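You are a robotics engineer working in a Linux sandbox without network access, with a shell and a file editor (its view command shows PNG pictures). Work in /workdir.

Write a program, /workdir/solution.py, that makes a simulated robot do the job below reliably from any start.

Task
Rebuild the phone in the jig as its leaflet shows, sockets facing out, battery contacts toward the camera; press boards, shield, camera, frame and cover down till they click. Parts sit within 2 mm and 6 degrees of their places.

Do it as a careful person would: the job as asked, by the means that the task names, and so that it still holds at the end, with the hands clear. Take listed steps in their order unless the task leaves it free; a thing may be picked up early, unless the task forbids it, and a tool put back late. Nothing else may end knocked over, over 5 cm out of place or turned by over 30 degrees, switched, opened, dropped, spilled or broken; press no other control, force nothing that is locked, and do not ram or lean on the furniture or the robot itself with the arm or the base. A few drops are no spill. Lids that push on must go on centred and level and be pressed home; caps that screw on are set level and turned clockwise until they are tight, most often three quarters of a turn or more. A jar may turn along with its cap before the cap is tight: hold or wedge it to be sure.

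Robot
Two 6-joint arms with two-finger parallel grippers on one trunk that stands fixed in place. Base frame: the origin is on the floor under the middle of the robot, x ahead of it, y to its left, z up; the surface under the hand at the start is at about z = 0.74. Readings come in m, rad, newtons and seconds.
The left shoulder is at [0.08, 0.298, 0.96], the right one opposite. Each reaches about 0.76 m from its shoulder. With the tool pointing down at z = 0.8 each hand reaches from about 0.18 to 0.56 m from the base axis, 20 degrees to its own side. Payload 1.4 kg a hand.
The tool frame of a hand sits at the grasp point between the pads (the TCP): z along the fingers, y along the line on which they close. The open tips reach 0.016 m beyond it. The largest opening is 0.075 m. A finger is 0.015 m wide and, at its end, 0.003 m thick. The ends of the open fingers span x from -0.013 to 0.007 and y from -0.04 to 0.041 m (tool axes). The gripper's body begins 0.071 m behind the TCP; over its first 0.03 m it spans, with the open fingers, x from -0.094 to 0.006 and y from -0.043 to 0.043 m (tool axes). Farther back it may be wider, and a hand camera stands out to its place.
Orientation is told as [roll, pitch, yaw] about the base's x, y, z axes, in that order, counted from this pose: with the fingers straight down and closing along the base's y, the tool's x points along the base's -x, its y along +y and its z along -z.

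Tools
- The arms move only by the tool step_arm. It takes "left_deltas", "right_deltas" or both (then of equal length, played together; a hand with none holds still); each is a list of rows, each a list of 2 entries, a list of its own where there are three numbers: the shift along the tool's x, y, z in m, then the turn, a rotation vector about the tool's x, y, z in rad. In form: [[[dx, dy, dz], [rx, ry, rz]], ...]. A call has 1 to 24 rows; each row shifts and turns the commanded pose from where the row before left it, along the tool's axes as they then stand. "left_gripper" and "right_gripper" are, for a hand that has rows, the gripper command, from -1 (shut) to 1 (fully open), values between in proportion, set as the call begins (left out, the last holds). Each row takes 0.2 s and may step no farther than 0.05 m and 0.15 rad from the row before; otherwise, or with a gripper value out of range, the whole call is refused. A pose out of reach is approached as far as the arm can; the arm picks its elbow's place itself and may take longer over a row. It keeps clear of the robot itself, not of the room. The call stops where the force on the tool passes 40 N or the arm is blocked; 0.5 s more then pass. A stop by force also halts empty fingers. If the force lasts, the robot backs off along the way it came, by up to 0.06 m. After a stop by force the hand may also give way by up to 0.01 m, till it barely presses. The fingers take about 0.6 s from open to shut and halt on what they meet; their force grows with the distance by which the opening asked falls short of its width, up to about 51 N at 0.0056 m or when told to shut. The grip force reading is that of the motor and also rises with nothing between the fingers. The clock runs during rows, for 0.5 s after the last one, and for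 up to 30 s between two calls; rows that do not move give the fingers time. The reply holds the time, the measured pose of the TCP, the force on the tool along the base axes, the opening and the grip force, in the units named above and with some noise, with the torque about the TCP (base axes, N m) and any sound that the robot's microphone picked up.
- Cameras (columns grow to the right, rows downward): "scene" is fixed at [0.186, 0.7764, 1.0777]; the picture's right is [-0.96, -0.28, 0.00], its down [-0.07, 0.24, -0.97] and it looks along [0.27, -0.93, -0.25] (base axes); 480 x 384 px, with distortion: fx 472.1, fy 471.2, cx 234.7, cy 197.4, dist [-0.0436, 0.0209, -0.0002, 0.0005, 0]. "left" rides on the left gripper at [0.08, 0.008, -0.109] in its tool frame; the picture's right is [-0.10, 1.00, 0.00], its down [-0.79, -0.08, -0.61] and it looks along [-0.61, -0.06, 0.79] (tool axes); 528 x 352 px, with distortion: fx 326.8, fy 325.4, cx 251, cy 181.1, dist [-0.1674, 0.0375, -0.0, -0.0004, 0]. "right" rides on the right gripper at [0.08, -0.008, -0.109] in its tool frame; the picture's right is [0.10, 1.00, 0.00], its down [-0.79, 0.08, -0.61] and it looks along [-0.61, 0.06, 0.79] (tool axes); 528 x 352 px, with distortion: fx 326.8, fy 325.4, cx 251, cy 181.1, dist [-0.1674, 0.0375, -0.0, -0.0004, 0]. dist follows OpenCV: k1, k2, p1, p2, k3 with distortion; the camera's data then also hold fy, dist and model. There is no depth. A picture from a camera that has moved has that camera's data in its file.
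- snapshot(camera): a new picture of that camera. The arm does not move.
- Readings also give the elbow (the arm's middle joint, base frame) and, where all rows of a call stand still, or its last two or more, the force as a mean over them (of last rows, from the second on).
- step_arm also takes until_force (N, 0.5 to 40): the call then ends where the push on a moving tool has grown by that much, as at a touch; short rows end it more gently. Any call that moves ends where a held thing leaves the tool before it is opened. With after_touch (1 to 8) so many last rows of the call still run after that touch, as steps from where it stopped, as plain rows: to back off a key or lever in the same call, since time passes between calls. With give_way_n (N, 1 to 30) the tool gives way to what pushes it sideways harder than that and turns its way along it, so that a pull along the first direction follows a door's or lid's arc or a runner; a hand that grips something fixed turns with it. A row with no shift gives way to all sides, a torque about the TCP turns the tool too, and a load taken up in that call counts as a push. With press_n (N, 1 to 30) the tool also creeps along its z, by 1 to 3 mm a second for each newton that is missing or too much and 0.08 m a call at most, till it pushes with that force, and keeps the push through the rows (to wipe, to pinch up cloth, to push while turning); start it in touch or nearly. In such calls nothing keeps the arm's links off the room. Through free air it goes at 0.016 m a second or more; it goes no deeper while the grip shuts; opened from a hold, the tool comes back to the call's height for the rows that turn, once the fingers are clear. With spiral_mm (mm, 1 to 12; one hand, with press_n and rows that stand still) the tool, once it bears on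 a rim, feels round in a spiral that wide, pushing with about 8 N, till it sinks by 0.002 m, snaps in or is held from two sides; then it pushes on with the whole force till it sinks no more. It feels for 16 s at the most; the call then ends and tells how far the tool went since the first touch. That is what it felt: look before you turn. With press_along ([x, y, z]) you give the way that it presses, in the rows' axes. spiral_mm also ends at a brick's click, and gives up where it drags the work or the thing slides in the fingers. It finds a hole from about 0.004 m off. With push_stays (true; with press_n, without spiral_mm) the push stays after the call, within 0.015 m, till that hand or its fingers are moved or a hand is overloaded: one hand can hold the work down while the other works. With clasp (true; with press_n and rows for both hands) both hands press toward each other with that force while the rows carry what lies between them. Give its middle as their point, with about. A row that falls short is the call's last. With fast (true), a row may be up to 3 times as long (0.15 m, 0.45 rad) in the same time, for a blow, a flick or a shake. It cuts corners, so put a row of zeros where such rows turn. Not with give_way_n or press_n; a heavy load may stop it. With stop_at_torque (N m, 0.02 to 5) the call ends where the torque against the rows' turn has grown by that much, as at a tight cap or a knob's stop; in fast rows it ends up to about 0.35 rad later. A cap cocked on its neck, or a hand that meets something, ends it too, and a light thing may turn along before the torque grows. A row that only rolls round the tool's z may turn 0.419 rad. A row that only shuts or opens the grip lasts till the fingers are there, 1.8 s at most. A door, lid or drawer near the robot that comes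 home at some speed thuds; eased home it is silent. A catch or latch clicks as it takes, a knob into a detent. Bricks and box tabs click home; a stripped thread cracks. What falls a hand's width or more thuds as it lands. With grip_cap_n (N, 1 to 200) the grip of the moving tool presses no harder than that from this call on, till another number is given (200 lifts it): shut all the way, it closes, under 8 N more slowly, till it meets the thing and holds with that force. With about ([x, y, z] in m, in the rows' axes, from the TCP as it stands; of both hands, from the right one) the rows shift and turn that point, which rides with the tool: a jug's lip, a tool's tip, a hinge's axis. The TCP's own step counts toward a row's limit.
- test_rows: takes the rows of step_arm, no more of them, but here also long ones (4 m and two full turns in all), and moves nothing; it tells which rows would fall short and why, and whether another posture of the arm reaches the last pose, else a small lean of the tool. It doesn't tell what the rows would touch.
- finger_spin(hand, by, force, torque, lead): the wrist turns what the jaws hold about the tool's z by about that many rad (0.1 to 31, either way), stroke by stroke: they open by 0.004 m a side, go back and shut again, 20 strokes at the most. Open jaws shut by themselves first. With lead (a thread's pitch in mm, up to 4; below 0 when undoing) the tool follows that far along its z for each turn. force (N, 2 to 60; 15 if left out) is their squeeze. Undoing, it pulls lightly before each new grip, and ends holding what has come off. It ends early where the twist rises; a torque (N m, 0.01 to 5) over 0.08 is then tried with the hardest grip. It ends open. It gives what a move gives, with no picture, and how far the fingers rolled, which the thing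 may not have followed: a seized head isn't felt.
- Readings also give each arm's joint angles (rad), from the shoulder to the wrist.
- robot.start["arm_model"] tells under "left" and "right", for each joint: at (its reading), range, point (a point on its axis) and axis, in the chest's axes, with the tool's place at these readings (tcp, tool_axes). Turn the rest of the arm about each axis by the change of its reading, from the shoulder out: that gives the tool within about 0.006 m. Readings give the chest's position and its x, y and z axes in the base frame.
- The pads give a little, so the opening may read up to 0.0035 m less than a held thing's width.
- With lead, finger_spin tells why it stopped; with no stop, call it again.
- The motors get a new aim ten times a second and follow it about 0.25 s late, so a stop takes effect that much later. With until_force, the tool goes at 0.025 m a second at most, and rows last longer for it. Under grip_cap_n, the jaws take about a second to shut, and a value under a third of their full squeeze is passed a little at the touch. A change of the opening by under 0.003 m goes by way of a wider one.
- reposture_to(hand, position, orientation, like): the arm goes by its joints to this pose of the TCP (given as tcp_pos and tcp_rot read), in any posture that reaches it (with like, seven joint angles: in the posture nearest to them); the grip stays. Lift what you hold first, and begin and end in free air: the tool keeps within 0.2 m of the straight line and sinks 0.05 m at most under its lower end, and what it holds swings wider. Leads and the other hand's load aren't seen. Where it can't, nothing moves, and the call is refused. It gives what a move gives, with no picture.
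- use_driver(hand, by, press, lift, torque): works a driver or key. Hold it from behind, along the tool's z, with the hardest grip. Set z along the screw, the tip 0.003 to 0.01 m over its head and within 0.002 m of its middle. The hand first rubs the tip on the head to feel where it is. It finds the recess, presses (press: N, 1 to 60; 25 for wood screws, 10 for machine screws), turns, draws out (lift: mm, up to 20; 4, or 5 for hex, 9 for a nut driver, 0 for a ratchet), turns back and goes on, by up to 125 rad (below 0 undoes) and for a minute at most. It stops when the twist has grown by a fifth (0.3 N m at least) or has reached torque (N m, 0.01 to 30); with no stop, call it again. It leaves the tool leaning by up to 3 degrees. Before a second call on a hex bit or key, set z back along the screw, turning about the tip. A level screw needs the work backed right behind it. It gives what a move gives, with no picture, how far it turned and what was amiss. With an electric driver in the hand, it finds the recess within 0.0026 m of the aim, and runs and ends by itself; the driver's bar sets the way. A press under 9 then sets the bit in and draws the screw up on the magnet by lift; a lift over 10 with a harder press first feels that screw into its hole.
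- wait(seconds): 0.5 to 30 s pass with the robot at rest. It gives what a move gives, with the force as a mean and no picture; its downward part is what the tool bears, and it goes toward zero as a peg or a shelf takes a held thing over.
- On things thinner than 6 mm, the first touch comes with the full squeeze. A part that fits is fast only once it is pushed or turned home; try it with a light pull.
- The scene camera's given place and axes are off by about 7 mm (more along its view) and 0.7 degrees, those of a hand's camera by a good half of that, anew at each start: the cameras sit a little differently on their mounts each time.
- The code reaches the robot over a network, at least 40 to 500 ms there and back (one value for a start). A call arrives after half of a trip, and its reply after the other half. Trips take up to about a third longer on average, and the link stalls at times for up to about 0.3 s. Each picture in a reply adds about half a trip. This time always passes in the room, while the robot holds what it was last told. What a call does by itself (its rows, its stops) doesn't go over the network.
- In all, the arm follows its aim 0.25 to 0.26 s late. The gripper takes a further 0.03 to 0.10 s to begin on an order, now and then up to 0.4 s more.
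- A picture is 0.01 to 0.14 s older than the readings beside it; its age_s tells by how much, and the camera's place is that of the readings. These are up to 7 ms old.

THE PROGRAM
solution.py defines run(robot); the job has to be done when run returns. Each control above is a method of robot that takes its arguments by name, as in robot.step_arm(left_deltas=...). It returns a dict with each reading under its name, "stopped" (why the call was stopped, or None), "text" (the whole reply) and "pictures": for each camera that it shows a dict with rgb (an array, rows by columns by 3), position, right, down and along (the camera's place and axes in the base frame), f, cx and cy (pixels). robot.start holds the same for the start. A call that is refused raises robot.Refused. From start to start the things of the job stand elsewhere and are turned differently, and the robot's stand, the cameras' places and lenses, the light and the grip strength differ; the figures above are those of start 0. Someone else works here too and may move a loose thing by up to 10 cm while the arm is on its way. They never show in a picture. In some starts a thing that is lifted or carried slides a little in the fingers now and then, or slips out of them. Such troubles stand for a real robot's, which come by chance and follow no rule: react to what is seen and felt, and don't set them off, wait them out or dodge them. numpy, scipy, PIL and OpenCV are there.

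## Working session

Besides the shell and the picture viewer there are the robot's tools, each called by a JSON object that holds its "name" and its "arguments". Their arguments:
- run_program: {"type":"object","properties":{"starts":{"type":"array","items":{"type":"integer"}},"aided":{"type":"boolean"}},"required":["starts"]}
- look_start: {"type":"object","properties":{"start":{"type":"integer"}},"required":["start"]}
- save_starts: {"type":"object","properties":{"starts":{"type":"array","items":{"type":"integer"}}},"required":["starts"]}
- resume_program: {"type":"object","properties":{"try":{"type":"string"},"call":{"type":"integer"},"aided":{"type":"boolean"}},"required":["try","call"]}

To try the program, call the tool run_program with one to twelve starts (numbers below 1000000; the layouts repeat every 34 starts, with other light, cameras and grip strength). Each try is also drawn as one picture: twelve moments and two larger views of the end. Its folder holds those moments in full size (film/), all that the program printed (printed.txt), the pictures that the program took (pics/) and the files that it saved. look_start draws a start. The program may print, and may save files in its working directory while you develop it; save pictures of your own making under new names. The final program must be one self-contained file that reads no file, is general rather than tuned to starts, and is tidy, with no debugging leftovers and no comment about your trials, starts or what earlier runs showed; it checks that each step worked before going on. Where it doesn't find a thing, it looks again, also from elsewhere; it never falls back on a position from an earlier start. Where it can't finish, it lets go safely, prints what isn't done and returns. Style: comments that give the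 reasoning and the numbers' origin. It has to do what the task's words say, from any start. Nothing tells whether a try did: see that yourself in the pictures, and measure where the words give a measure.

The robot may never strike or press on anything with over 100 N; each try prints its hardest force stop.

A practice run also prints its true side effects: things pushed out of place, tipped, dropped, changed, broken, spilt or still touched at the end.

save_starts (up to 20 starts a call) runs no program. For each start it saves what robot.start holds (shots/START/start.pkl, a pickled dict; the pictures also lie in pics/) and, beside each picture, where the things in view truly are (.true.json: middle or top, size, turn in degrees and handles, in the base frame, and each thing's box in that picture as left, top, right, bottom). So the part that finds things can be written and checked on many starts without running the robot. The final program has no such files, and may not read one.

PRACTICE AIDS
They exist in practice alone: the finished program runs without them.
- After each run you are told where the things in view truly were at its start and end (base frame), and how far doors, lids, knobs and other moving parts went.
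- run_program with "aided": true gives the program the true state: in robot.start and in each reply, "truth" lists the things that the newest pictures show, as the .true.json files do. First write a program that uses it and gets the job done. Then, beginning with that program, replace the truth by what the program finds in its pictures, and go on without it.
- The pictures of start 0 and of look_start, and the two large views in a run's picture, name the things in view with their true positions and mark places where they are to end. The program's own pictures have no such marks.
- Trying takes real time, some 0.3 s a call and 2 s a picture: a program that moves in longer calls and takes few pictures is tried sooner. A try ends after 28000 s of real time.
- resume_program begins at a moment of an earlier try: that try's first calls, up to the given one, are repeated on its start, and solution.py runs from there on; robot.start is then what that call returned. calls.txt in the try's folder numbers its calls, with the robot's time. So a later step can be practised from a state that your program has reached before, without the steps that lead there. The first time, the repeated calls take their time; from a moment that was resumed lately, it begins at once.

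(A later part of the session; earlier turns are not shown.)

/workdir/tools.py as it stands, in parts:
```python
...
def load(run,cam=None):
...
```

```bash
cd /workdir; cat src/e_bench.py
```

```text
# ---------------------------------------------------------------------------------------------
# The bench: what stands where.

REACH = (250, 775, -525, 525)       # the stretch of the table in which the arms can work


class Part(Thing):
    """A part of the phone, and how it is handled.

    home:   where it lies on its board
    seat:   where it belongs, on the chassis
    hold:   x and y of the middle of what the fingers take it by
    widths: its width there along x and along y; None where the fingers have no room
    tips:   the least and the most height of the fingertips over its underside
    rim:    the height, over its seat, of the wall that it goes into or over
    press:  where it is pressed till it clicks; None if it only lies in its pocket
    """

    def __init__(self, name, solids, home, seat, widths, tips, rim, hold=(0, 0), press=None):
        super().__init__(name, solids)
        self.home, self.seat, self.widths, self.tips = home, pose(seat), widths, tips
        self.rim, self.hold, self.press = rim, hold, press
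        self.half = np.abs(self.corners[:, :2]).max(0)
        # A lid is hooked over the phone's far end and then shut, so it is steered by its far edge; the others by their middle.
        self.lid = self.half[1] > 50
        self.lead = pose([0, self.half[1] * self.lid, 0])
        self.site, self.clicked = None, False

    def entry(self, height, beyond=0.0, slant=1.0):
        """Its pose on the way in, from its seat. A lid may lie beyond that, with its near end up by a share of 0.1 rad."""
        return pose([0, beyond * self.lid, height]) @ self.lead @ pose(axes=turn([-0.1 * slant * self.lid, 0, 0])) @ inverse(self.lead)


class Site:
    """The jig or a board, standing level on the mat, with the things that go with it."""

    def __init__(self, base, foot, layout):
        self.base, self.foot, self.layout = base, foot, layout
        self.parts = list(layout)
        self.fix = None

    @property
    def things(self):
        return [self.base] + self.parts

    def receive(self, part):
        part.site, part.carried = self, False
        self.parts.append(part)

    def give_up(self, part):
        part.site = None
        self.parts.remove(part)


def make_parts():
    """In the leaflet's order."""
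    return [
        Part("logic board", logic_shape(), pose((-46, 39.5, 14)), (0, 9, 4), (15.8, 13.9), (0.5, 2.3), 0.4, (13, 14.6), (0, 14.6, 1)),
        Part("shield", shield_shape(), pose((34, 56, 12)), (-11, 23.6, 5), (20.3, 16.3), (0.1, 1.6), 1.6, press=(0, 0, 2.7)),
        Part("camera", camera_shape(), pose((-8, -14, 14)), (0.2, 46.2, 3.1), (11.8, 11.8), (1.7, 3.3), 1.8, press=(0, 0, 7.2)),
        Part("buzzer", buzzer_shape(), pose((40, -14, 14)), (17.1, 46.5, 4), (10.7, 10.7), (0.7, 2.3), 0.9),
        Part("earphone socket", earphone_shape(), pose((-56, -14, 14)), (-17.15, 46.6, 3.1), (8.8, 13.8), (1.3, 3), 1.8),
        Part("port board", port_shape(), pose((-42, -60, 14)), (-10.5, -48, 3.1), (8.6, 12), (1.1, 2.6), 1.8, (0.5, 0), (0.5, 0, 4.3)),
        Part("speaker", speaker_shape(), pose((22, -60, 14)), (14.1, -48, 3.1), (16.8, 12.1), (1.3, 3), 2.0),
        Part("frame", frame_shape(), pose((-46, 27, 11)), (0, 0, 2), (59.1, None), (-0.5, 1.5), 2.4, (0, -28), (0, 14, 7.45)),
        Part("battery", battery_shape(), pose((0, -76, 14), yaw=90), (-4.65, -15.5, 3.1), (39.4, 45.6), (2.2, 3.8), 6.35),
        Part("cover", cover_shape(), pose((46, 25, 12)), (0, 0, 6.4), (58.8, None), (0.3, 1.9), 3.1, (0, -28), (0, 0, 4.3)),
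    ]


class Bench:
    AT_REST = spread((0.7, 0.7, 0.05), (0.1, 0.1, 1.5))     # a part on its post, or the chassis in the jig
    WANDER = spread((0.15, 0.15, 0.01), (0.02, 0.02, 0.2))  # added for each picture, as their errors are alike
    NUDGED = spread((4, 4, 0.5), (1, 1, 8))
    SLID = spread(2.5, 5)
    WANDER_IN_HAND = spread(0.08, 0.05)

    def __init__(self, robot):
        self.sounds = []
        self.arms = [Arm(robot, side, self.sounds) for side in ("left", "right")]
        self.built = {}         # the parts in the phone, with their poses on the chassis
        self.parts = make_parts()
        self.chassis = Thing("chassis", chassis_shape())
        self.jig = Site(Thing("jig", jig_shape()), TABLE + 24, {self.chassis: np.eye(4)})
        self.boards = [Site(Thing("white board", white_board_shape()), TABLE, {part: part.home for part in self.parts[:7]}),
                       Site(Thing("grey board", grey_board_shape()), TABLE, {part: part.home for part in self.parts[7:]})]
        self.sites = [self.jig] + self.boards
        for site in self.sites:
            for thing in site.parts:
                thing.site = site

    def rebuild(self):
        """What is in the phone moves with the chassis, so it is seen as one thing with it."""
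        self.chassis.reshape(chassis_shape() + [solid.placed(at) for part, at in self.built.items() for solid in part.solids])

    def park(self, arm):
        side = 1 if arm.side == "left" else -1
        tool = pose([230, 340 * side, 1000], tool_axes(0, 0))
        if np.linalg.norm(arm.tool[:3, 3] - tool[:3, 3]) > 60:
            arm.travel(tool)

    def take_turn(self, arm):
        for other in self.arms:
            if other is not arm:
                self.park(other)

    def overlook(self, arm, point, distance=270, heading=0):
        """Takes the camera to where it has that point in the part of its picture that the fingers leave free."""
        self.take_turn(arm)
        ray = np.array([0, -0.25, 1]) / np.hypot(0.25, 1)
        for tilt in range(0, 46, 5):
            tool = pose(axes=tool_axes(heading, tilt))
            camera = tool @ arm.mount
            sight = camera[:3, :3] @ ray
            tool[:3, 3] = point - camera[:3, 3] - sight * max(distance, (point[2] - camera[2, 3] - CRUISE) / sight[2])
            if arm.linkage.reaches(tool):
                arm.travel(tool, None if arm.held else 75)
                return True
        return False

    def seek(self, arm, site, picture):
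        """Looks for a site all over a picture; gives the view that fits, or None."""
        camera = picture.pose
        hiding = [thing for thing in (arm.fingers, arm.held) if thing]
        known = site.fix is not None
        offsets = {thing: inverse(site.base.pose) @ thing.pose if known else site.layout[thing] for thing in site.parts}
        offsets[site.base] = np.eye(4)
        solids = [solid.placed(offsets[thing]) for thing in site.things for solid in thing.solids]

        def matches(limits, yaws, count):
            plan = Plan(picture, camera, [(thing, thing.pose) for thing in hiding], limits, TABLE + 12, 3.5)
            return plan.matches(solids, site.foot, yaws, 175, count=count)

        places = matches(REACH, range(0, 360, 10), 4)
        if known:
            places += matches(span(150, 150, *site.base.pose[:2, 3]), yaw_of(site.base.pose) + np.array([-8, 0, 8]), 1)
        best = None
        for at in places:
            copies = [copy.copy(thing) for thing in site.things]
            for thing, twin in zip(site.things, copies):
                twin.pose, twin.spread = at @ offsets[thing], self.AT_REST * (thing is not site.base)
            # The match has fixed the direction to the site. Its distance and slant are as poor as the readings.
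            ray, camera_spread = at[:3, 3] - camera[:3, 3], spread(4, (2.5, 2.5, 4))
            camera_spread[:3, :3] += 0.04 ** 2 * np.outer(ray, ray)
            view = best_view(picture, camera, at[:3, 3], camera_spread, copies, hiding, restarts=1)
            if best is None or view.merit > best.merit:
                best = view
        if best is None or best.merit < 100 or best.support(*best.traced) < 0.55:
            return None
        return best

    def sight(self, arm, site, picture):
        """Finds a site anew, and fixes its pose if it had none or has been moved."""
        view = self.seek(arm, site, picture)
        if view is None:
            return False
        seen_from = inverse(view.poses[0]) @ view.camera
        if site.fix is not None:
            camera, camera_spread = arm.camera(site, 1)
            miss = twist_between(camera @ inverse(arm.mount), site.base.pose @ seen_from @ inverse(arm.mount))
            if miss @ np.linalg.solve(camera_spread + spread(2, 0.5), miss) > 30:
                site.fix = None
        if site.fix is None:
            site.fix, site.base.pose = object(), view.poses[0]
            believed = arm.camera(site, 1)[0] @ inverse(seen_from)
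            site.base.pose = pose([*believed[:2, 3], site.foot], yaw=yaw_of(believed))
        for thing, twin, at in zip(site.parts, view.traced[1:], view.poses[1:]):
            thing.pose, thing.spread = site.base.pose @ inverse(view.poses[0]) @ at, self.AT_REST
        true_tool = site.base.pose @ seen_from @ inverse(arm.mount)
        arm.error.learn(arm.joints, site, twist_between(arm.tool, true_tool), spread(1.5, 0.4))
        return True

    def survey(self):
        """Sweeps the mat within reach, each arm its own half, till the jig and both boards are found."""
        left, right = self.arms
        for arm, x, y in [(left, 520, 150), (right, 540, -150), (left, 580, 0), (right, 520, -300), (left, 500, 300),
                          (right, 620, 30), (left, 420, 100), (right, 420, -100), (left, 650, 200), (right, 650, -200)]:
            if all(site.fix for site in self.sites):
                return
            if self.overlook(arm, np.array([x, y, TABLE]), 360):
                picture = arm.picture()
                for site in self.sites:
                    if site.fix is None:
                        self.sight(arm, site, picture)
        missing = [site.base.name for site in self.sites if site.fix is None]
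        if missing:
            raise Trouble("not found: " + ", ".join(missing))

    def acquaint(self, arm, site):
        """An arm that has not seen a site yet is off by too much for the edges alone."""
        if not any(sample["fix"] is site.fix for sample in arm.error.samples):
            self.resight(arm, site)

    def resight(self, arm, site):
        for distance, heading in ((290, 0), (380, 0), (320, 30), (320, -30)):
            if self.overlook(arm, site.base.pose[:3, 3], distance, heading) and self.sight(arm, site, arm.picture()):
                return
        raise Trouble(f"the {site.base.name} is not to be seen")

    def look(self, arm, site):
        """Takes a picture and brings the camera's pose and those of the things in it up to date."""
        picture = arm.picture()
        carried = [thing for thing in (arm.fingers, arm.held) if thing]
        for thing in site.parts:
            thing.spread = thing.spread + self.WANDER
        for thing in carried:
            thing.spread = thing.spread + self.WANDER_IN_HAND
        camera, camera_spread = arm.camera(site, 1)
        unsure = np.trace(camera_spread[:3, :3]) > 3 ** 2
        view = best_view(picture, camera, arm.tool[:3, 3], 2 * camera_spread, site.things + carried, good=0.55, restarts=5 * unsure)
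        doubtful = [thing for thing, count in zip(view.traced, view.sought)
                    if isinstance(thing, Part) and count > 10 and view.support(thing) < 0.3]
        for thing in doubtful:
            before, thing.spread = thing.spread, self.SLID if thing.carried else self.NUDGED
            second = best_view(picture, view.camera, arm.tool[:3, 3], 2 * camera_spread, view.traced, good=1, restarts=2)
            if second.support(thing) > max(0.4, view.support(thing) + 0.1):
                view = second
            else:
                thing.spread = before
        if view.support(*site.things) > 0.42:
            arm.error.learn(arm.joints, site, twist_between(arm.tool, view.camera @ inverse(arm.mount)), 0.5 * view.spread_of(),
                            arm.pushing)
            for thing in site.parts + carried:
                if view.support(thing) > 0.35:
                    thing.pose, thing.spread = view.pose_of(thing), view.spread_of(thing)
        return view

    def weigh(self, part, views, guess, guess_spread):
        """Fits a part in the phone to several views, from a guess of its pose on the chassis. Gives merit, pose and spread."""
        merit = 0
        for view in views:
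            others = [copy.copy(thing) for thing in view.traced]
            for twin, at in zip(others, view.poses):
                twin.pose = at
            twin, chassis = others.pop(view.traced.index(part)), view.pose_of(self.chassis)
            twin.pose, twin.spread = chassis @ guess, guess_spread
            fit = View(view.picture, view.camera, chassis[:3, 3], spread(0, 0), [twin], others)
            merit, guess, guess_spread = merit + fit.merit, inverse(chassis) @ fit.poses[0], fit.spread_of(twin) + self.WANDER
        return merit, guess, guess_spread

    def nearest_site(self, point):
        return min(self.sites, key=lambda site: np.linalg.norm(site.base.pose[:2, 3] - point[:2]))

    def spot(self, arm, part, view):
        """Seeks a part all over a picture, lying on whatever is there. Gives the view that fits, or None."""
        picture, camera = view.picture, view.camera
        others = [thing for site in self.sites for thing in site.things if thing is not part]
        placed = [(thing, inverse(camera) @ thing.pose) for thing in others]
        cell = max(0.7, part.half.max() / 16)
        plan = Plan(picture, camera, [(arm.fingers, arm.fingers.pose)], span(170, 170, *(camera @ [0, 0, 230, 1])[:2]),
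                    TABLE + 6 + part.height, cell)
        best = None
        for ground in (MAT_COLOUR, (165, 165, 162), (70, 72, 75)):
            for at in plan.matches(part.solids, TABLE + 6, range(0, 360, 15), 120, ground, 5):
                # It rests on the first thing that lies behind it in the picture, or else on the mat.
                ray = raised(at, part.height / 2)[:3, 3] - camera[:3, 3]
                inward = ray @ camera[:3, :3]
                foot = max(TABLE, camera[2, 3] + ray[2] * cast(inward[None, :2] / inward[2], placed)[0][0] / inward[2])
                twin = copy.copy(part)
                twin.pose = pose(camera[:3, 3] + ray * (foot + part.height / 2 - camera[2, 3]) / ray[2] - [0, 0, part.height / 2], at[:3, :3])
                twin.spread = spread((2, 2, 1), (3, 3, 8))
                fit = View(picture, camera, at[:3, 3], spread(0, 0), [twin], others + [arm.fingers])
                if fit.support(twin) > 0.55 and (best is None or fit.merit > best.merit):
                    best = fit
        return best

    def search(self, part, point):
        """Looks for a part round the point where it was last, from ever farther around."""
        for x, y in [(0, 0), (0, 0), (-70, 0), (0, 90), (0, -90), (70, 0), (-80, 130), (-80, -130), (60, 170), (60, -170), (-170, 0)]:
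            target = np.array([point[0] + x, point[1] + y, TABLE + 6])
            site = self.nearest_site(target)
            for arm in sorted(self.arms, key=lambda arm: np.linalg.norm(arm.linkage.points[0] - target)):
                self.acquaint(arm, site)
                if self.overlook(arm, target, 230):
                    fit = self.spot(arm, part, self.look(arm, site))
                    if fit is not None:
                        part.pose, part.spread = fit.poses[0], fit.spread_of(fit.traced[0]) + self.AT_REST
                        site.receive(part)
                        return
                    break
        raise Trouble(f"the {part.name} is not to be found")
```

```bash
cd /workdir; sed -n 1,330p src/f_job.py
```

```text
# ---------------------------------------------------------------------------------------------
# The job.

class Grasp:
    """Which arm takes a part, and how: the hand's pose in the part's axes."""

    def __init__(self, arm, part, heading, tilt):
        self.arm, self.part, self.heading = arm, part, heading
        self.width = part.widths[heading // 90 % 2]
        self.hand = pose(axes=tool_axes(90 + heading, tilt))
        self.tip = np.r_[part.hold, np.mean(part.tips)]
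        self.hand[:3, 3] = self.tip - self.hand[:3, :3] @ TIP


def levelled(at):
    return pose(at[:3, 3], yaw=yaw_of(at))


class Job:
    SQUEEZE = 3.0       # mm by which the opening asked falls short of a part's width: about 25 N
    IN_JIG = spread((0.9, 0.9, 0.15), (0.2, 0.15, 0.6))     # the phone has 1.3 mm of play there
    BEYOND = 3.5        # mm by which a lid starts beyond the phone, where the round corners leave it room sideways
    FIRM = 3.5          # N upward at which something bears the hand; the joints' friction alone reads up to 2.5

    def __init__(self, robot):
        self.bench = Bench(robot)
        self.jig, self.chassis = self.bench.jig, self.bench.chassis
        self.grasp = None       # the last one taken
        self.popped = 0         # how many parts have popped out and not clicked in again

    # Places

    def seat(self, part):
        """The shield goes on the logic board, the battery and the cover into and onto the frame, as these truly sit."""
        bearer = {"shield": "logic board", "battery": "frame", "cover": "frame"}.get(part.name)
        for other, at in self.bench.built.items():
            if other.name == bearer:
                return self.chassis.pose @ pose([*at[:2, 3], other.seat[2, 3]], yaw=yaw_of(at)) @ inverse(other.seat) @ part.seat
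        return self.chassis.pose @ part.seat

    def offset(self, part):
        """A part's pose from its seat."""
        return inverse(self.seat(part)) @ (self.grasp.arm.camera(self.jig)[0] @ part.pose if part.carried else part.pose)

    def miss(self, part, goal):
        """The twist (mm and degrees) that the part's lead lacks of a pose given from the seat."""
        return DEGREES * twist_between(self.offset(part) @ part.lead, goal @ part.lead)

    def tips_on(self, part):
        """Where the fingertips are on the held part."""
        return apply(inverse(part.pose) @ self.grasp.arm.fingers.pose, TIP)

    # Taking a part

    def plan(self, part, goals, site, headings):
        """The best grasp that reaches a part where it lies and at those goals, or None.

        An upright hand sees best and a bent elbow moves most finely. Past a tilt of 50 degrees
        the hand's camera would come down on the table.
        """
        options = []
        for arm, heading in itertools.product(self.bench.arms, headings):
            for tilt in range(20, 51, 5) if part.widths[heading // 90 % 2] else []:
                grasp, elbow = Grasp(arm, part, heading, tilt), 1.0
                for at, where in [(levelled(part.pose), part.site)] + [(goal, site) for goal in goals]:
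                    tool = arm.tool_for(at @ grasp.hand, where)
                    if not arm.linkage.reaches(tool):
                        break
                    elbow = min(elbow, arm.linkage.solve(tool)[0][2])
                else:
                    options.append((tilt + abs(heading) / 10 + 40 * (1 - elbow) + 150 * max(0, 0.78 - elbow), grasp))
        return min(options, key=lambda option: option[0])[1] if options else None

    def fetch(self, part):
        """Takes a part so that it can go into the phone; failing that, first lays it down better turned."""
        seat = self.seat(part)
        headings = (0, -90, 90) if part.name == "battery" else (0,)
        grasp = self.plan(part, [seat, seat @ part.entry(0)], self.jig, headings)
        if grasp:
            return self.pick(grasp)
        board, place = self.resting_place(part)
        for angle in sorted(range(-150, 151, 30), key=abs):
            goal = pose(place[:3, 3], yaw=yaw_of(seat) + angle)
            grasp = self.plan(part, [goal], board, (0, -90, 90, 180))
            if grasp:
                self.pick(grasp)
                return self.set_down(part, goal @ grasp.hand, board)
        raise Trouble(f"the {part.name} is out of reach")

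    def resting_place(self, part):
        """A large part has its posts. A small one is safer on the free patch amid the white board."""
        board = next(board for board in self.bench.boards if part in board.layout)
        return board, board.base.pose @ (part.home if part.half.max() > 15 else pose((10, 20, 5.6)))

    def look_at(self, arm, part):
        """Looks at a part that is to be taken. If it is not where it was, it counts as lost."""
        site = part.site
        for again in (False, True):
            view = self.bench.look(arm, site)
            if view.support(*site.things) < 0.42 and not again:
                self.bench.resight(arm, site)
                raise Trouble(f"the {site.base.name} was not where it had been")
            if view.support(part) > 0.35:
                return
        site.give_up(part)
        raise Trouble(f"the {part.name} is not where it was")

    def pick(self, grasp):
        bench, arm, part, site = self.bench, grasp.arm, grasp.part, grasp.part.site
        self.grasp = grasp
        bench.take_turn(arm)
        bench.acquaint(arm, site)
        # In the phone, and round the logic board's can, the fingers have only 2.5 mm a side.
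        gap = grasp.width + (4 if site is self.jig and part.half.max() < 15 else 4.5 if part.hold[0] > 5 else 8)
        low, high = part.tips
        window = np.array([1, 1.1 if part.half.max() < 8 else 1.6, 0.35 * (high - low), 1.5, 0.6 if grasp.width > 30 else 1.2, 1.5])

        def target(height):
            return arm.tool_for(raised(levelled(part.pose) @ grasp.hand, height), site)

        def tips():
            return levelled(part.pose) @ pose(grasp.tip, yaw=grasp.heading)

        def tips_within(margin):
            return (np.abs(apply(inverse(tips()) @ arm.hand(site), TIP)) < window[:3] * margin).all()

        arm.travel(target(45), gap)
        self.look_at(arm, part)
        arm.shift(target(13))
        arm.creep(target(7), tips(), (1.5, 2, 2, 2, 2, 2))
        self.look_at(arm, part)
        for _ in range(8):
            arm.creep(target(0), tips(), window)
            self.look_at(arm, part)
            if not tips_within([1.6, 1.3, 1.3]):
                continue
            arm.grip(grasp.width - self.SQUEEZE)
            # Closing may slide the part; in the phone it may also right it.
            part.spread = spread((1, 1, 0.5), (4, 4, 3)) if site is self.jig else spread((1, 1, 0.12), (1, 1, 2))
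            bench.look(arm, site)
            if self.holds() and tips_within([2, 2, 1.6]):
                break
            arm.grip(gap)
            part.spread = part.spread + spread((1, 1, 0.1), (1, 1, 2))
        else:
            raise Trouble(f"no good hold of the {part.name}")
        site.give_up(part)
        part.pose, part.carried, arm.held = inverse(arm.camera(site)[0]) @ part.pose, True, part
        part.spread = part.spread + spread(0.15, 0.7)
        arm.lift(35)

    def holds(self):
        """The pads give by about 1 mm on a part; on nothing the jaws come to the opening asked."""
        return -0.7 * self.SQUEEZE < self.grasp.arm.gap - self.grasp.width < 1.5

    def let_go(self, part, site):
        """A loose part is first relieved of the push. One that has clicked would be prised out again by that."""
        arm = self.grasp.arm
        if arm.pushing and not self.clicked(part):
            arm.relax()
        part.pose, arm.held = arm.camera(site)[0] @ part.pose, None
        part.spread = spread((1, 1, 0.7), (4, 4, 3))
        site.receive(part)
        arm.relax(self.grasp.width + (3.5 if part.half.max() < 15 else 6))
        arm.lift(35)

    def set_down(self, part, hand, board):
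        """Lays the held part down, with the hand turned as in that pose."""
        arm, bench = self.grasp.arm, self.bench
        place = self.resting_place(part)[1]

        def target(height):
            at = hand @ inverse(arm.fingers.pose) @ part.pose
            lowest = min(apply(at, part.corners)[:, 2].min(), apply(hand, TIP)[2])
            return arm.tool_for(pose([*(place[:2, 3] - at[:2, 3]), place[2, 3] - lowest + height]) @ hand, board)

        bench.acquaint(arm, board)
        arm.travel(target(45))
        bench.look(arm, board)
        arm.shift(target(13))
        for height in (6, 0.5):
            arm.creep(target(height), place, (1.5, 1.5, 1, 2, 2, 2))
            bench.look(arm, board)
        self.let_go(part, board)
        part.pose = pose([*part.pose[:2, 3], place[2, 3]], yaw=yaw_of(part.pose))
        part.spread = spread((2, 2, 0.1), (0.5, 0.5, 5))

    def lay_aside(self, part):
        board, place = self.resting_place(part)
        self.set_down(part, pose(place[:3, 3], yaw=yaw_of(self.seat(part))) @ self.grasp.hand, board)

    # Putting it in

    def jolt(self):
        """When touched, the phone may shift in the jig; it is never far from its middle."""
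        chassis, base = self.chassis, self.jig.base.pose
        chassis.pose = base @ from_twist(0.85 * to_twist(inverse(base) @ chassis.pose))
        chassis.spread = 0.72 * chassis.spread + 0.28 * self.IN_JIG

    def look_in(self, arm):
        part = arm.held
        if arm.pushing:
            self.jolt()
        if arm.pushing and part:
            # What is pushed on may swivel between the pads.
            axis = (inverse(part.pose) @ arm.fingers.pose)[:3, 1]
            swivel = np.radians(1.5) * np.r_[np.cross(self.tips_on(part), axis), axis]
            part.spread = part.spread + np.outer(swivel, swivel)
        view = self.bench.look(arm, self.jig)
        if part and not self.holds():
            raise Trouble(f"the {part.name} has left the fingers")
        return view

    def clicked(self, part):
        """Whether the part in work has snapped in. Which part a pop comes from is not to be heard, so pops are counted."""
        while self.bench.sounds:
            sound = self.bench.sounds.pop(0)
            if sound == "snap" and part.press and not part.clicked:
                part.clicked = True
            else:
                self.popped = max(0, self.popped + (sound == "pop") - (sound == "snap"))
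        return part.clicked

    @staticmethod
    def window(part):
        """How closely a part is steered: the pockets' bevelled rims take it in from about 0.6 mm off."""
        return np.r_[0.6, 0.9 if part.lid else 0.6, 1.5, 1.2, np.minimum(1.5, np.degrees(0.4 / part.half))]

    def hover(self, arm, part):
        """Brings the part to 3 mm over the rim. Gives False if it has slid too far in the fingers."""
        def target(height):
            hand = self.seat(part) @ part.entry(height, self.BEYOND) @ inverse(part.pose) @ arm.fingers.pose
            return arm.tool_for(hand, self.jig)

        def well_held():
            slid = DEGREES * to_twist(inverse(part.pose) @ arm.fingers.pose @ inverse(self.grasp.hand))
            return (self.tips_on(part)[2] > part.tips[0] - 1 and np.abs(slid[3:]).max() < 12
                    and arm.linkage.reaches(pose([-12, 0, 0]) @ target(0)))

        self.bench.acquaint(arm, self.jig)
        if not well_held():
            return False
        arm.travel(target(45))
        self.look_in(arm)
        if not well_held():
            return False
        arm.shift(target(part.rim + 14))
        arm.creep(target(part.rim + 8), self.seat(part) @ part.lead, (1.5, 2, 2, 2, 2, 2))
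        self.look_in(arm)
        window = self.window(part) * [1.3, 1.6, 1.3, 1, 1, 1]
        for _ in range(5):
            if not well_held():
                return False
            arm.creep(target(part.rim + 2.5), self.seat(part) @ part.lead, window)
            self.look_in(arm)
            if self.clicked(part) or (np.abs(self.miss(part, part.entry(part.rim + 2.5, self.BEYOND))) < 1.5 * window).all():
                return True
        raise Trouble(f"the {part.name} does not come to rest over its place")

    def steer(self, arm, part, goal, steps, firm=FIRM):
        """Steers the held part toward a pose and looks. It goes down only by about 1 mm a step, and only till something bears it."""
        arm.expect_touch()
        window = self.window(part) * [0.6, 0.6, 0.3, 0.7, 1, 1]
        for _ in range(steps):
            miss, borne = self.miss(part, goal), arm.force[2]
            # A reading below 0 tells that the joints' friction has to be turned round first, at about 0.3 N a mm.
            miss[2] = np.clip(miss[2], 1.5 * min(borne, 0) - 1.3, 0)
            if borne > firm:
                miss[2:5] = [borne > firm + 2, 0, 0]
            if self.clicked(part) or (np.abs(miss) < window).all():
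                break
            arm.step(miss, self.seat(part) @ part.lead, window)
        if not self.clicked(part):
            self.look_in(arm)

    def rub_in(self, arm, part):
        """Rubs the level part over the rim till it has sunk into its pocket, or as far as the fingers let it."""
        sunk = max(0.45, 0.4 * part.rim, part.rim - self.tips_on(part)[2] + 0.4)
        for turns in range(14):
            at = self.offset(part)[:3, 3]
            aside = np.abs(at[:2]).max()
            if self.clicked(part) or at[2] < sunk and aside < 0.6 + 0.3 * (part.rim - at[2]) + 0.03 * turns:
                return
            if aside > 5:
                break
            depth = 1.5 if aside < 0.8 else 0.4
            self.steer(arm, part, pose([0, 0, min(at[2], part.rim) - depth]), 5, self.FIRM + 0.2 * turns)
        raise Trouble(f"the {part.name} does not go in")

    def hook_on(self, arm, part):
        """Lowers a lid's far wall behind the phone and draws it back, so that the round corners centre it. Then shuts it."""
        self.steer(arm, part, part.entry(part.rim - 2, self.BEYOND), 14)
        for turns in range(7):
            x, y, z = -self.miss(part, np.eye(4))[:3]
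            low = z < part.rim - 0.6
            if self.clicked(part) or y < 0.7 and abs(x) < 0.55 + 0.1 * turns and (low or turns > 2):
                break
            if y < -2.5 or abs(x) > 4 or turns == 6:
                raise Trouble(f"the {part.name} does not go on")
            # A wall that is not yet below the rim would pass over it, so it is only brought near.
            self.steer(arm, part, part.entry(part.rim - 2, -1.6 if low else 0.8), 6, self.FIRM + 0.4 * turns)
        for slant, height in ((0.4, 0.3), (0, -0.3), (0, -1)):
            self.steer(arm, part, part.entry(height, -1, slant), 6)

    def push(self, arm, sideways, down):
        arm.bear(self.chassis.pose[:3, :3] @ [*sideways, -down])

    def insert(self, part):
        arm = self.grasp.arm
        if not self.hover(arm, part):
            return self.lay_aside(part)
        (self.hook_on if part.lid else self.rub_in)(arm, part)
        # It is pressed while the fingers still keep it from turning.
        for force in (1.5, 3, 5, 8):
            if part.press and not self.clicked(part):
                self.push(arm, (0, 0), force)
        self.let_go(part, self.jig)
        self.inspect(arm, part)

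    # Checking and mending

    def inspect(self, arm, part):
        """Measures a part in the phone from two sides; from one alone, farther and higher look alike."""
        self.jolt()
        self.jolt()
        part.pose, part.spread = self.seat(part), spread((1, 1, 0.7), (4, 4, 3))
        point, views = self.seat(part)[:3, 3], []
        inward = -35 if arm.side == "left" else 35
        for distance, heading in ((150, 0), (150, inward), (200, inward / 2), (200, -inward / 2)):
```

```bash
cd /workdir; sed -n 331,800p src/f_job.py
```

```text
            if len(views) < 2 and self.bench.overlook(arm, point, distance + part.half[1], heading):
                view = self.bench.look(arm, self.jig)
                views += [view] * int(view.support(self.jig.base, self.chassis) > 0.42 and view.support(part) > 0.3)
        if self.clicked(part) and not self.popped:
            return
        if not views:
            self.jig.give_up(part)
            raise Trouble(f"the {part.name} is not in its place")

        # With one side on the rim a part's top is off by only 2 or 3 px, so each way of lying is tried by itself.
        seat = inverse(self.chassis.pose) @ self.seat(part)
        merit, at, at_spread = self.bench.weigh(part, views, seat, spread((0.5, 0.5, 0.15), (1, 1, 2)))
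        fits = [(merit + 3, at, at_spread),
                self.bench.weigh(part, views, inverse(self.chassis.pose) @ part.pose, spread(0.3, 1))]
        for angle in np.radians(range(0, 360, 45)):
            way = np.array([np.cos(angle), np.sin(angle), 0])
            slope = part.rim / (2 * np.hypot(*(way[:2] * part.half)))
            guess = seat @ pose(way + [0, 0, part.rim / 2], turn(slope * np.cross(way, [0, 0, 1])))
            fits.append(self.bench.weigh(part, views, guess, spread((0.7, 0.7, 0.2), (2, 2, 5))))
        _, at, part.spread = max(fits, key=lambda fit: fit[0])
        part.pose = self.chassis.pose @ at

    def within(self, part, shift, height):
        """The task allows 2 mm and 6 degrees; a quarter of that is left for the error of measuring."""
        miss = DEGREES * to_twist(self.offset(part))
        lean = min(4, np.degrees(1.2 / part.half.max()) + 0.5) * height
        turned = abs(miss[5]) * (part.name != "buzzer")
        return np.hypot(*miss[:2]) < shift and miss[2] < height and np.hypot(*miss[3:5]) < lean and turned < 4.5 * height

    def touch(self, part, aside=(0, 0)):
        """Sets the shut fingertips on a part in the phone. Gives the arm."""
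        at = self.chassis.pose @ self.bench.built[part] if part in self.bench.built else part.pose
        point = apply(at, part.press or (*aside, part.height))
        for tilt, arm in itertools.product(range(20, 51, 5), self.bench.arms):
            hand = pose(axes=tool_axes(90 + yaw_of(self.chassis.pose), tilt))
            hand[:3, 3] = point - hand[:3, :3] @ TIP
            if arm.linkage.reaches(pose([15, 0, 0]) @ arm.tool_for(hand, self.jig)):
                break
        else:
            raise Trouble(f"the {part.name} is out of reach")
        self.bench.take_turn(arm)
        self.bench.acquaint(arm, self.jig)
        arm.travel(arm.tool_for(raised(hand, 45), self.jig), 0)
        self.look_in(arm)
        arm.shift(arm.tool_for(raised(hand, 13), self.jig))
        for height, window in ((6, 1.5), (2.5, 1), (0.6, 1)):
            arm.creep(arm.tool_for(raised(hand, height), self.jig), pose(point), (window, window, window, 3, 3, 3))
            if height > 1:
                self.look_in(arm)
        return arm

    def nudge(self, part):
        """Rubs a part toward its seat with the fingertips, and presses it down; a loose one on its higher side."""
        away = self.offset(part)
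        arm = self.touch(part, 0.45 * part.half * away[2, :2] / max(np.linalg.norm(away[2, :2]), 0.05))
        way = -(away[:2, 3] - part.height * away[:2, 2])
        way /= max(np.linalg.norm(way), 0.5)
        steps = [(0, 2.5), (1.5, 2.5), (2.5, 3), (3, 3.5), (0, 4.5)] + [(0, force) for force in (6, 9, 13) if part.press]
        for sideways, force in steps:
            if not self.clicked(part):
                self.push(arm, sideways * way, force)
        arm.lift(35)
        self.inspect(arm, part)

    def refasten(self, part):
        """After a pop, presses the parts that can be reached, the nearest first, till as many have clicked again."""
        fastened = [other for other in self.bench.built if other.press]
        lids = [other for other in fastened if other.lid]
        if lids:
            fastened = [other for other in fastened if other.seat[2, 3] + other.height > lids[-1].seat[2, 3] + lids[-1].height - 0.1]
        for other in sorted(fastened, key=lambda other: np.linalg.norm(other.seat[:2, 3] - part.seat[:2, 3])):
            if self.popped:
                arm, before = self.touch(other), self.popped
                for force in (3, 5, 8, 11):
                    if self.popped == before:
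                        self.push(arm, (0, 0), force)
                        self.clicked(other)
                arm.lift(35)

    def recover(self, part):
        """Gets the hands clear after a step has failed. A part that has left the fingers counts as lost."""
        for arm in self.bench.arms:
            if arm.held and not self.holds():
                part.pose, part.carried, arm.held = arm.camera(self.jig)[0] @ part.pose, False, None
            if arm.held and self.clicked(part):
                self.let_go(part, self.jig)
            elif arm.tool[2, 3] < CRUISE - 20:
                arm.lift(35)

    def done(self, part):
        """A part clicks only in its place, so a click counts for more than a measurement."""
        if part.press:
            return self.clicked(part) and self.within(part, 3, 2.5)
        return self.within(part, 1.5, 1)

    def install(self, part):
        """Works on a part till it is seen in its place, and has clicked if it is to."""
        nudged = failed = False
        for _ in range(14):
            try:
                if failed:
                    failed = False
                    self.recover(part)
                elif part in self.bench.built:
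                    return self.refasten(part)
                elif part.carried:
                    nudged = False
                    self.insert(part)
                elif part.site is None:
                    self.bench.search(part, part.pose[:3, 3])
                elif part.site is not self.jig:
                    self.fetch(part)
                elif self.done(part):
                    self.jig.give_up(part)
                    self.bench.built[part] = inverse(self.chassis.pose) @ part.pose
                    self.bench.rebuild()
                elif part.clicked and self.popped:
                    part.clicked, self.popped = False, self.popped - 1
                elif self.within(part, 3, 3.5) and not part.clicked and not nudged:
                    nudged = True
                    self.nudge(part)
                else:
                    self.fetch(part)
            except Trouble as trouble:
                print(trouble)
                failed = True
        raise Trouble(f"the {part.name} does not get into its place")

    def withdraw(self):
        """Lays down what is still held, and takes both hands away."""
        for arm in self.bench.arms:
            try:
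                if arm.held:
                    self.lay_aside(arm.held)
                self.bench.park(arm)
            except Trouble as trouble:
                print(trouble)


def run(robot):
    job = Job(robot)
    try:
        job.bench.survey()
        for part in job.bench.parts:
            job.install(part)
    except Trouble as trouble:
        print(trouble)
    job.withdraw()
    missing = [part.name for part in job.bench.parts if part not in job.bench.built]
    print("Not in the phone: " + ", ".join(missing) if missing else "The phone is rebuilt.")
```

```bash
cd /workdir; cp prog.py solution_fallback.py; ls shots/0 shots/0/pics; python3 - <<'E'
import json,glob
for f in sorted(glob.glob('shots/0/pics/*.true.json'))[:1]:
    d=json.load(open(f))
    print(f, type(d))
    for t in (d if isinstance(d,list) else d.get('things',d)):
        print(t)
E
cat devh.py; cat exp11.py
```

```text
shots/0:
pics
start.pkl

shots/0/pics:
000_left.json
000_left.png
000_left.true.json
000_right.json
000_right.png
000_right.true.json
000_scene.json
000_scene.png
000_scene.true.json
shots/0/pics/000_left.true.json <class 'dict'>
{'name': 'blue earphone socket', 'centre': [0.48, 0.293, 0.756], 'size': [0.009, 0.014, 0.005], 'yaw': -121.0, 'tilt': 0, 'foot_top_z': [0.754, 0.759], 'box': [276, 183, 285, 194]}
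{'name': 'round gold buzzer motor', 'centre': [0.431, 0.211, 0.756], 'size': [0.011, 0.011, 0.005], 'yaw': -121.0, 'tilt': 0, 'foot_top_z': [0.754, 0.759], 'box': [213, 160, 221, 168]}
{'name': 'black ringer speaker', 'centre': [0.4, 0.25, 0.756], 'size': [0.017, 0.012, 0.005], 'yaw': -121.0, 'tilt': 0, 'foot_top_z': [0.754, 0.759], 'box': [236, 134, 251, 149]}
{'name': 'slim black battery', 'centre': [0.437, -0.091, 0.757], 'size': [0.04, 0.046, 0.006], 'yaw': -30.0, 'tilt': 0, 'foot_top_z': [0.754, 0.76], 'box': [16, 167, 45, 197]}
{'name': 'teal logic board', 'centre': [0.521, 0.257, 0.756], 'size': [0.049, 0.054, 0.004], 'yaw': -121.0, 'tilt': 0, 'foot_top_z': [0.754, 0.758], 'box': [236, 192, 271, 228]}
{'name': 'silver shield cover', 'centre': [0.494, 0.18, 0.753], 'size': [0.02, 0.016, 0.003], 'yaw': -121.0, 'tilt': 0, 'foot_top_z': [0.752, 0.755], 'box': [196, 193, 212, 206]}
{'name': 'square camera module', 'centre': [0.455, 0.252, 0.758], 'size': [0.012, 0.012, 0.008], 'yaw': -121.0, 'tilt': 0, 'foot_top_z': [0.754, 0.762], 'box': [244, 171, 255, 182]}
{'name': 'green port board', 'centre': [0.433, 0.305, 0.756], 'size': [0.024, 0.012, 0.005], 'yaw': -121.0, 'tilt': 0, 'foot_top_z': [0.754, 0.759], 'box': [277, 153, 297, 167]}
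{'name': 'white middle frame', 'centre': [0.549, -0.102, 0.755], 'size': [0.059, 0.119, 0.008], 'yaw': -120.0, 'tilt': 0, 'foot_top_z': [0.751, 0.759], 'box': [39, 205, 76, 259]}
{'name': 'red back cover', 'centre': [0.502, -0.181, 0.755], 'size': [0.059, 0.119, 0.005], 'yaw': -120.0, 'tilt': 0, 'foot_top_z': [0.752, 0.757], 'box': [-11, 186, 24, 241]}
{'name': 'white parts board', 'centre': [0.463, 0.238, 0.747], 'size': [0.17, 0.17, 0.014], 'yaw': -121.0, 'tilt': 0, 'foot_top_z': [0.74, 0.754], 'box': [171, 104, 321, 232]}
{'name': 'cracked display', 'centre': [0.453, 0.453, 0.756], 'size': [0.034, 0.042, 0.004], 'yaw': -90.0, 'tilt': 0, 'foot_top_z': [0.754, 0.758], 'box': [380, 150, 409, 179]}
{'name': 'black spares board', 'centre': [0.453, 0.453, 0.747], 'size': [0.08, 0.08, 0.014], 'yaw': -90.0, 'tilt': 0, 'foot_top_z': [0.74, 0.754], 'box': [361, 131, 423, 185]}
{'name': 'grey parts board', 'centre': [0.503, -0.129, 0.749], 'size': [0.17, 0.2, 0.018], 'yaw': -120.0, 'tilt': 0, 'foot_top_z': [0.74, 0.758], 'box': [-14, 145, 88, 259]}
{'name': 'stripped grey chassis', 'centre': [0.523, 0.048, 0.767], 'size': [0.055, 0.115, 0.006], 'yaw': -90.0, 'tilt': 0, 'foot_top_z': [0.764, 0.77], 'box': [97, 194, 130, 220]}
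{'name': 'red scrap tray', 'centre': [0.578, 0.438, 0.75], 'size': [0.11, 0.09, 0.02], 'yaw': -90.0, 'tilt': 0, 'foot_top_z': [0.74, 0.76], 'box': [394, 203, 412, 217]}
"""development harness"""
import sys,time,pickle,os,traceback; sys.path.insert(0,'/workdir')
os.environ['OMP_NUM_THREADS']='1'
import numpy as np, cv2
import prog as S
from prog import *
np.set_printoptions(precision=2,suppress=True,linewidth=200)
MAXFAIL=4
SKIP=('stopped in','t:','left_','right_','chest','left joints','right joints')
NAMES={'logic board':'teal logic board','shield':'silver shield cover','camera':'square camera module','buzzer':'round gold buzzer motor','earphone socket':'blue earphone socket','speaker':'black ringer speaker','port board':'green port board','frame':'white middle frame','battery':'slim black battery','cover':'red back cover'}
def tr(R,part):
    t=R.truth.get(NAMES[part.name]); c=R.truth.get('stripped grey chassis')
    if t and c:
        d=1000*(np.array(t['centre'])-c['centre']); print(f"   TRUTH[{t['n']}]",part.name,'xy',np.round([-d[1]-part.seat[0,3],d[0]-part.seat[1,3]],1),'yaw',t['yaw']-c['yaw'],'tilt',t['tilt'],t['foot_top_z'],'chassis',c['centre'],c['yaw'])
class Rob:
    def __init__(s,robot,start=None,n=0): s.robot=robot; s.start=start or robot.start; s.Refused=robot.Refused; s.n=n; s.truth={}; s.t=0; s.t0=time.time()
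    def __getstate__(s): return {}
    def __getattr__(s,name):
        if name.startswith('__'): raise AttributeError(name)
        def f(**kw):
            r=getattr(s.robot,name)(**kw); s.n+=1; s.t=r.get('t',s.t)
            for t in r.get('truth',[]) or []: s.truth[t['name']]=dict(t,n=s.n)
            if name=='snapshot':
                if 'heard' in r.get('text',''): print(f'   [{s.n}] snapshot',re.findall('heard.*',r['text']))
            else:
                ex=[l[:110] for l in r['text'].split('\n') if l.strip() and not l.startswith(SKIP)]
                if ex or r.get('stopped'): print(f'   [{s.n}] t={s.t}',r.get("stopped") or '',ex)
            return r
        return f
def gam(im,g=0.65): return (255*(np.clip(im,0,255)/255)**g).astype(np.uint8)[...,::-1].copy()
def zoom(view,centre=None,half=(70,50),scale=4,mode='pd'):
    P=view.picture
    if centre is None:
        f=[at for t,at in view.placed if t.name=='fingers'][0]; centre=apply(f,TIP+[0,0,3])
    elif isinstance(centre,str): centre=[at for t,at in view.placed if t.name.startswith(centre)][0][:3,3]
    c=P.project(np.array(centre,float)); hx,hy=half
    X,Y=np.meshgrid(np.arange(hx,-hx,-1/scale),np.arange(hy,-hy,-1/scale)); uv=np.stack([X,Y],-1)+c
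    im=gam(P.sample(uv)); out=[]
    if 'p' in mode: out.append(im.copy())
    if 'd' in mode:
        E=Edges(P,view.placed,len(view.traced),3); d=im.copy()
        w,pl=agreement(E.place,E.worth,np.zeros(len(E.place)),1.0) if len(E.place) else ([],[])
        for u,ww,wt in zip(E.uv,w,E.weight):
            a=(np.array(half)-(u-c))*scale
            cv2.circle(d,tuple((a*16).astype(int)),18,(0,255,0) if ww>0.2*wt else (0,0,255),-1,cv2.LINE_AA,4)
        out.append(d)
    if 'r' in mode: out.append(gam(cv2.GaussianBlur(cast(uv/P.f,view.placed)[1][...,:3].astype(np.float32),(0,0),0.5*scale)))
    return np.hstack(out)
def tw(T): return (to_twist(T)*DEGREES).round(1)
def instrument(R):
    os.makedirs('z',exist_ok=True)
    look0=S.Bench.look; sight0=S.Bench.sight; cr0=S.Arm.creep
    def look(self,arm,site,*a,**k):
        cam,sp=arm.camera(site,1); t0=time.process_time(); v=look0(self,arm,site,*a,**k); t0=time.process_time()-t0
        d=twist_between(cam@inverse(arm.mount),v.camera@inverse(arm.mount))*DEGREES
        print(f' look[{R.n}] {arm.side[0]} {t0:.1f}s q{v.support(*[t for t in v.traced if not t.carried]):.2f} d',d.round(1),' '.join(f'{t.name[:3]}{v.support(t):.2f}' for t,n in zip(v.traced,v.sought) if n>3))
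        w=copy.copy(v); w.picture=copy.copy(v.picture); w.picture.rgb=v.picture.rgb.astype(np.uint8)
        pickle.dump(w,open(f'z/{R.n:03d}.pkl','wb'))
        return v
    def sight(self,arm,site,*a,**k):
        ok=sight0(self,arm,site,*a,**k); print(f' sight[{R.n}]',arm.side,site.base.name,ok,(site.base.pose[:3,3].round(),round(float(yaw_of(site.base.pose)),1)) if ok else ''); return ok
    def creep(self,tool,frame,*a,**k):
        tr=[]; mv=self.move
        m=lambda: -to_twist(inverse(frame)@tool@inverse(self.tool)@frame)
        tr.append(m())
        def move(*aa,**kk): mv(*aa,**kk); tr.append(m())
        self.move=move
        try: cr0(self,tool,frame,*a,**k)
        finally: del self.move
        print(f'  creep[{R.n}]',' '.join('(%.1f %.1f %.1f)'%tuple(x[:3]) for x in tr),'rot',(57.3*m()[3:]).round(1))
    S.Arm.creep=creep; S.Bench.look=look; S.Bench.sight=sight
    steer0=Job.steer
    def steer(J,arm,p,goal,*a,**k):
        tr=[]; mv=arm.move
        m=lambda: '(%.1f %.1f %.1f|%.1f %.1f %.1f)'%(*(-J.miss(p,np.eye(4))[:3]),*(arm.force@J.chassis.pose[:3,:3]))
        tr.append(m())
        def move(*aa,**kk): mv(*aa,**kk); tr.append(m())
        arm.move=move
        try: steer0(J,arm,p,goal,*a,**k)
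        finally:
            del arm.move
            print(f'  steer[{R.n}]',' '.join(tr))
    Job.steer=steer
    weigh0=Bench.weigh
    def weigh(b,p,*a):
        r=weigh0(b,p,*a); print('  weigh %.1f'%r[0],tw(inverse(p.seat)@r[1])); return r
    Bench.weigh=weigh
    def wrap(name,after=None,before=None,cls=Job):
        f=getattr(cls,name)
        def g(self,*a,**k):
            if before: before(self,*a,**k)
            r=f(self,*a,**k)
            if after: after(self,*a,**k)
            return r
        setattr(cls,name,g)
    def st(tag):
        def f(J,arm,*a):
            p=arm.held
            ex=f'{np.round(a[0],1)} {a[1]}' if tag=='.push' else ''
            if p: print(f'{tag}[{R.n}]',ex,'edge',(-J.miss(p,np.eye(4))).round(1),'F',arm.force,'tips',J.tips_on(p).round(1),round(arm.gap,1))
            elif tag=='.push': print(f'.push[{R.n}]',ex,arm.force)
        return f
    wrap('look_in',st('.look')); wrap('push',st('.push')); wrap('hover',st('hover')); wrap('rub_in',st('rubbed')); wrap('hook_on',st('hooked'))
    wrap('pick',lambda J,g: print(f'picked[{R.n}] tip',(J.tips_on(g.part)-[*g.tip[:2],0]).round(1),'rot',tw(inverse(g.part.pose)@g.arm.fingers.pose@inverse(g.hand))[3:],round(g.arm.gap,1)),
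         lambda J,g: print(f'pick[{R.n}]',g.part.name,g.arm.side,g.heading,round(180-lean_of(g.hand))))
    wrap('inspect',lambda J,arm,p: (print(f'INSPECT[{R.n}]',p.name,tw(J.offset(p)),'sd',(np.sqrt(np.diag(p.spread))*DEGREES).round(1),J.clicked(p),J.popped),tr(R,p)))
    wrap('insert',None,lambda J,p: checkpoint(R,J,f'{R.n}'))
    wrap('install',None,lambda J,p: (print('=====',p.name),checkpoint(R,J,f'{R.n}')))
    fails=[0]
    def cnt(J,p):
        fails[0]+=1
        if fails[0]>MAXFAIL: raise RuntimeError('too many recoveries')
    wrap('recover',None,cnt)
    wrap('recover',None,lambda J,p: (print(f'RECOVER[{R.n}]',J.grasp and J.grasp.arm.gap),tr(R,p)))
    wrap('nudge',None,lambda J,p: print(f'NUDGE[{R.n}]'))
    wrap('touch',None,lambda J,p,*a: print(f'TOUCH[{R.n}]',p.name))
    wrap('set_down',None,lambda J,*a: print(f'SETDOWN[{R.n}]'))
    wrap('search',lambda b,p,*a: (print(f'FOUND[{R.n}]',tw(p.pose)),tr(R,p)),lambda b,p,*a: print(f'SEARCH[{R.n}]'),Bench)
def loadview(f):
    v=pickle.load(open(f,'rb')); v.picture.rgb=v.picture.rgb.astype(np.float32); return v
def checkpoint(R,obj,tag):
    pickle.dump((R.n,R.start,obj),open(f'ck_{tag}.pkl','wb')); print(f'.ck {tag} t={R.t} real={time.time()-R.t0:.0f}')
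def restore(robot,f):
    n,start,J=pickle.load(open(f,'rb')); R=Rob(robot,start,n)
    for a in J.bench.arms: a.robot=R
    return R,J
def main(robot,ck=None,which=range(10)):
    if ck: R,J=restore(robot,ck); instrument(R)
    else: R=Rob(robot); instrument(R); J=Job(R)
    try:
        if not ck: J.bench.survey()
        for i in which:
            if J.bench.parts[i] not in J.bench.built: J.install(J.bench.parts[i])
        if len(which)==10: J.withdraw()
    except Exception: traceback.print_exc(file=sys.stdout)
    print(f'END calls {R.n} real {time.time()-R.t0:.0f}'); print('\n'*3000)
from devh import *
def run(robot):
    R=Rob(robot); instrument(R); J=Job(R)
    try:
        J.bench.survey()
        p=J.bench.parts[3]; p.tips=(1.2,2.4)
        ghost=copy.copy(p); ghost.height=-0.6
        def tip(arm): return apply(inverse(J.seat(p))@arm.hand(J.jig),TIP)+[0,0,0.9]
        ghost.pose=J.seat(p); arm=J.touch(ghost,(0,0))
        hand=arm.hand(J.jig)
        def goto(x,y,z,w=0.5):
            h=hand.copy(); h[:3,3]=apply(J.seat(p),[x,y,z])-h[:3,:3]@TIP
            arm.creep(arm.tool_for(h,J.jig),J.seat(p),(w,w,1,3,3,3))
        for k,(x,y) in enumerate(((0,0),(0,3),(0,1.5),(0,-2),(0,0.3))):
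            if k: arm.relax(); goto(x,y,2,1); goto(x,y,0.3)
            for f in (3,6): arm.bear(np.array([0,0,-f]))
            J.look_in(arm); print('PROBE',x,y,tip(arm),arm.force)
        arm.lift(35)
        J.fetch(p); arm=J.grasp.arm
        J.hover(arm,p); J.rub_in(arm,p); tr(R,p)
        J.let_go(p,J.jig); J.inspect(arm,p)
        checkpoint(R,J,f'{R.n}')
        for k in range(2):
            away=J.offset(p)
            arm=J.touch(p,3.3*away[2,:2]/np.linalg.norm(away[2,:2]))
            for f in (2,5):
                J.push(arm,(0,0),f); p.spread=spread((0.3,0.3,0.5),(5,5,1)); J.look_in(arm); print(tw(J.offset(p)),tip(arm)); tr(R,p)
            arm.lift(35); J.inspect(arm,p)
        checkpoint(R,J,f'{R.n}')
    except Exception: traceback.print_exc(file=sys.stdout)
    print(f'END calls {R.n} real {time.time()-R.t0:.0f}'); print('\n'*3000)
```

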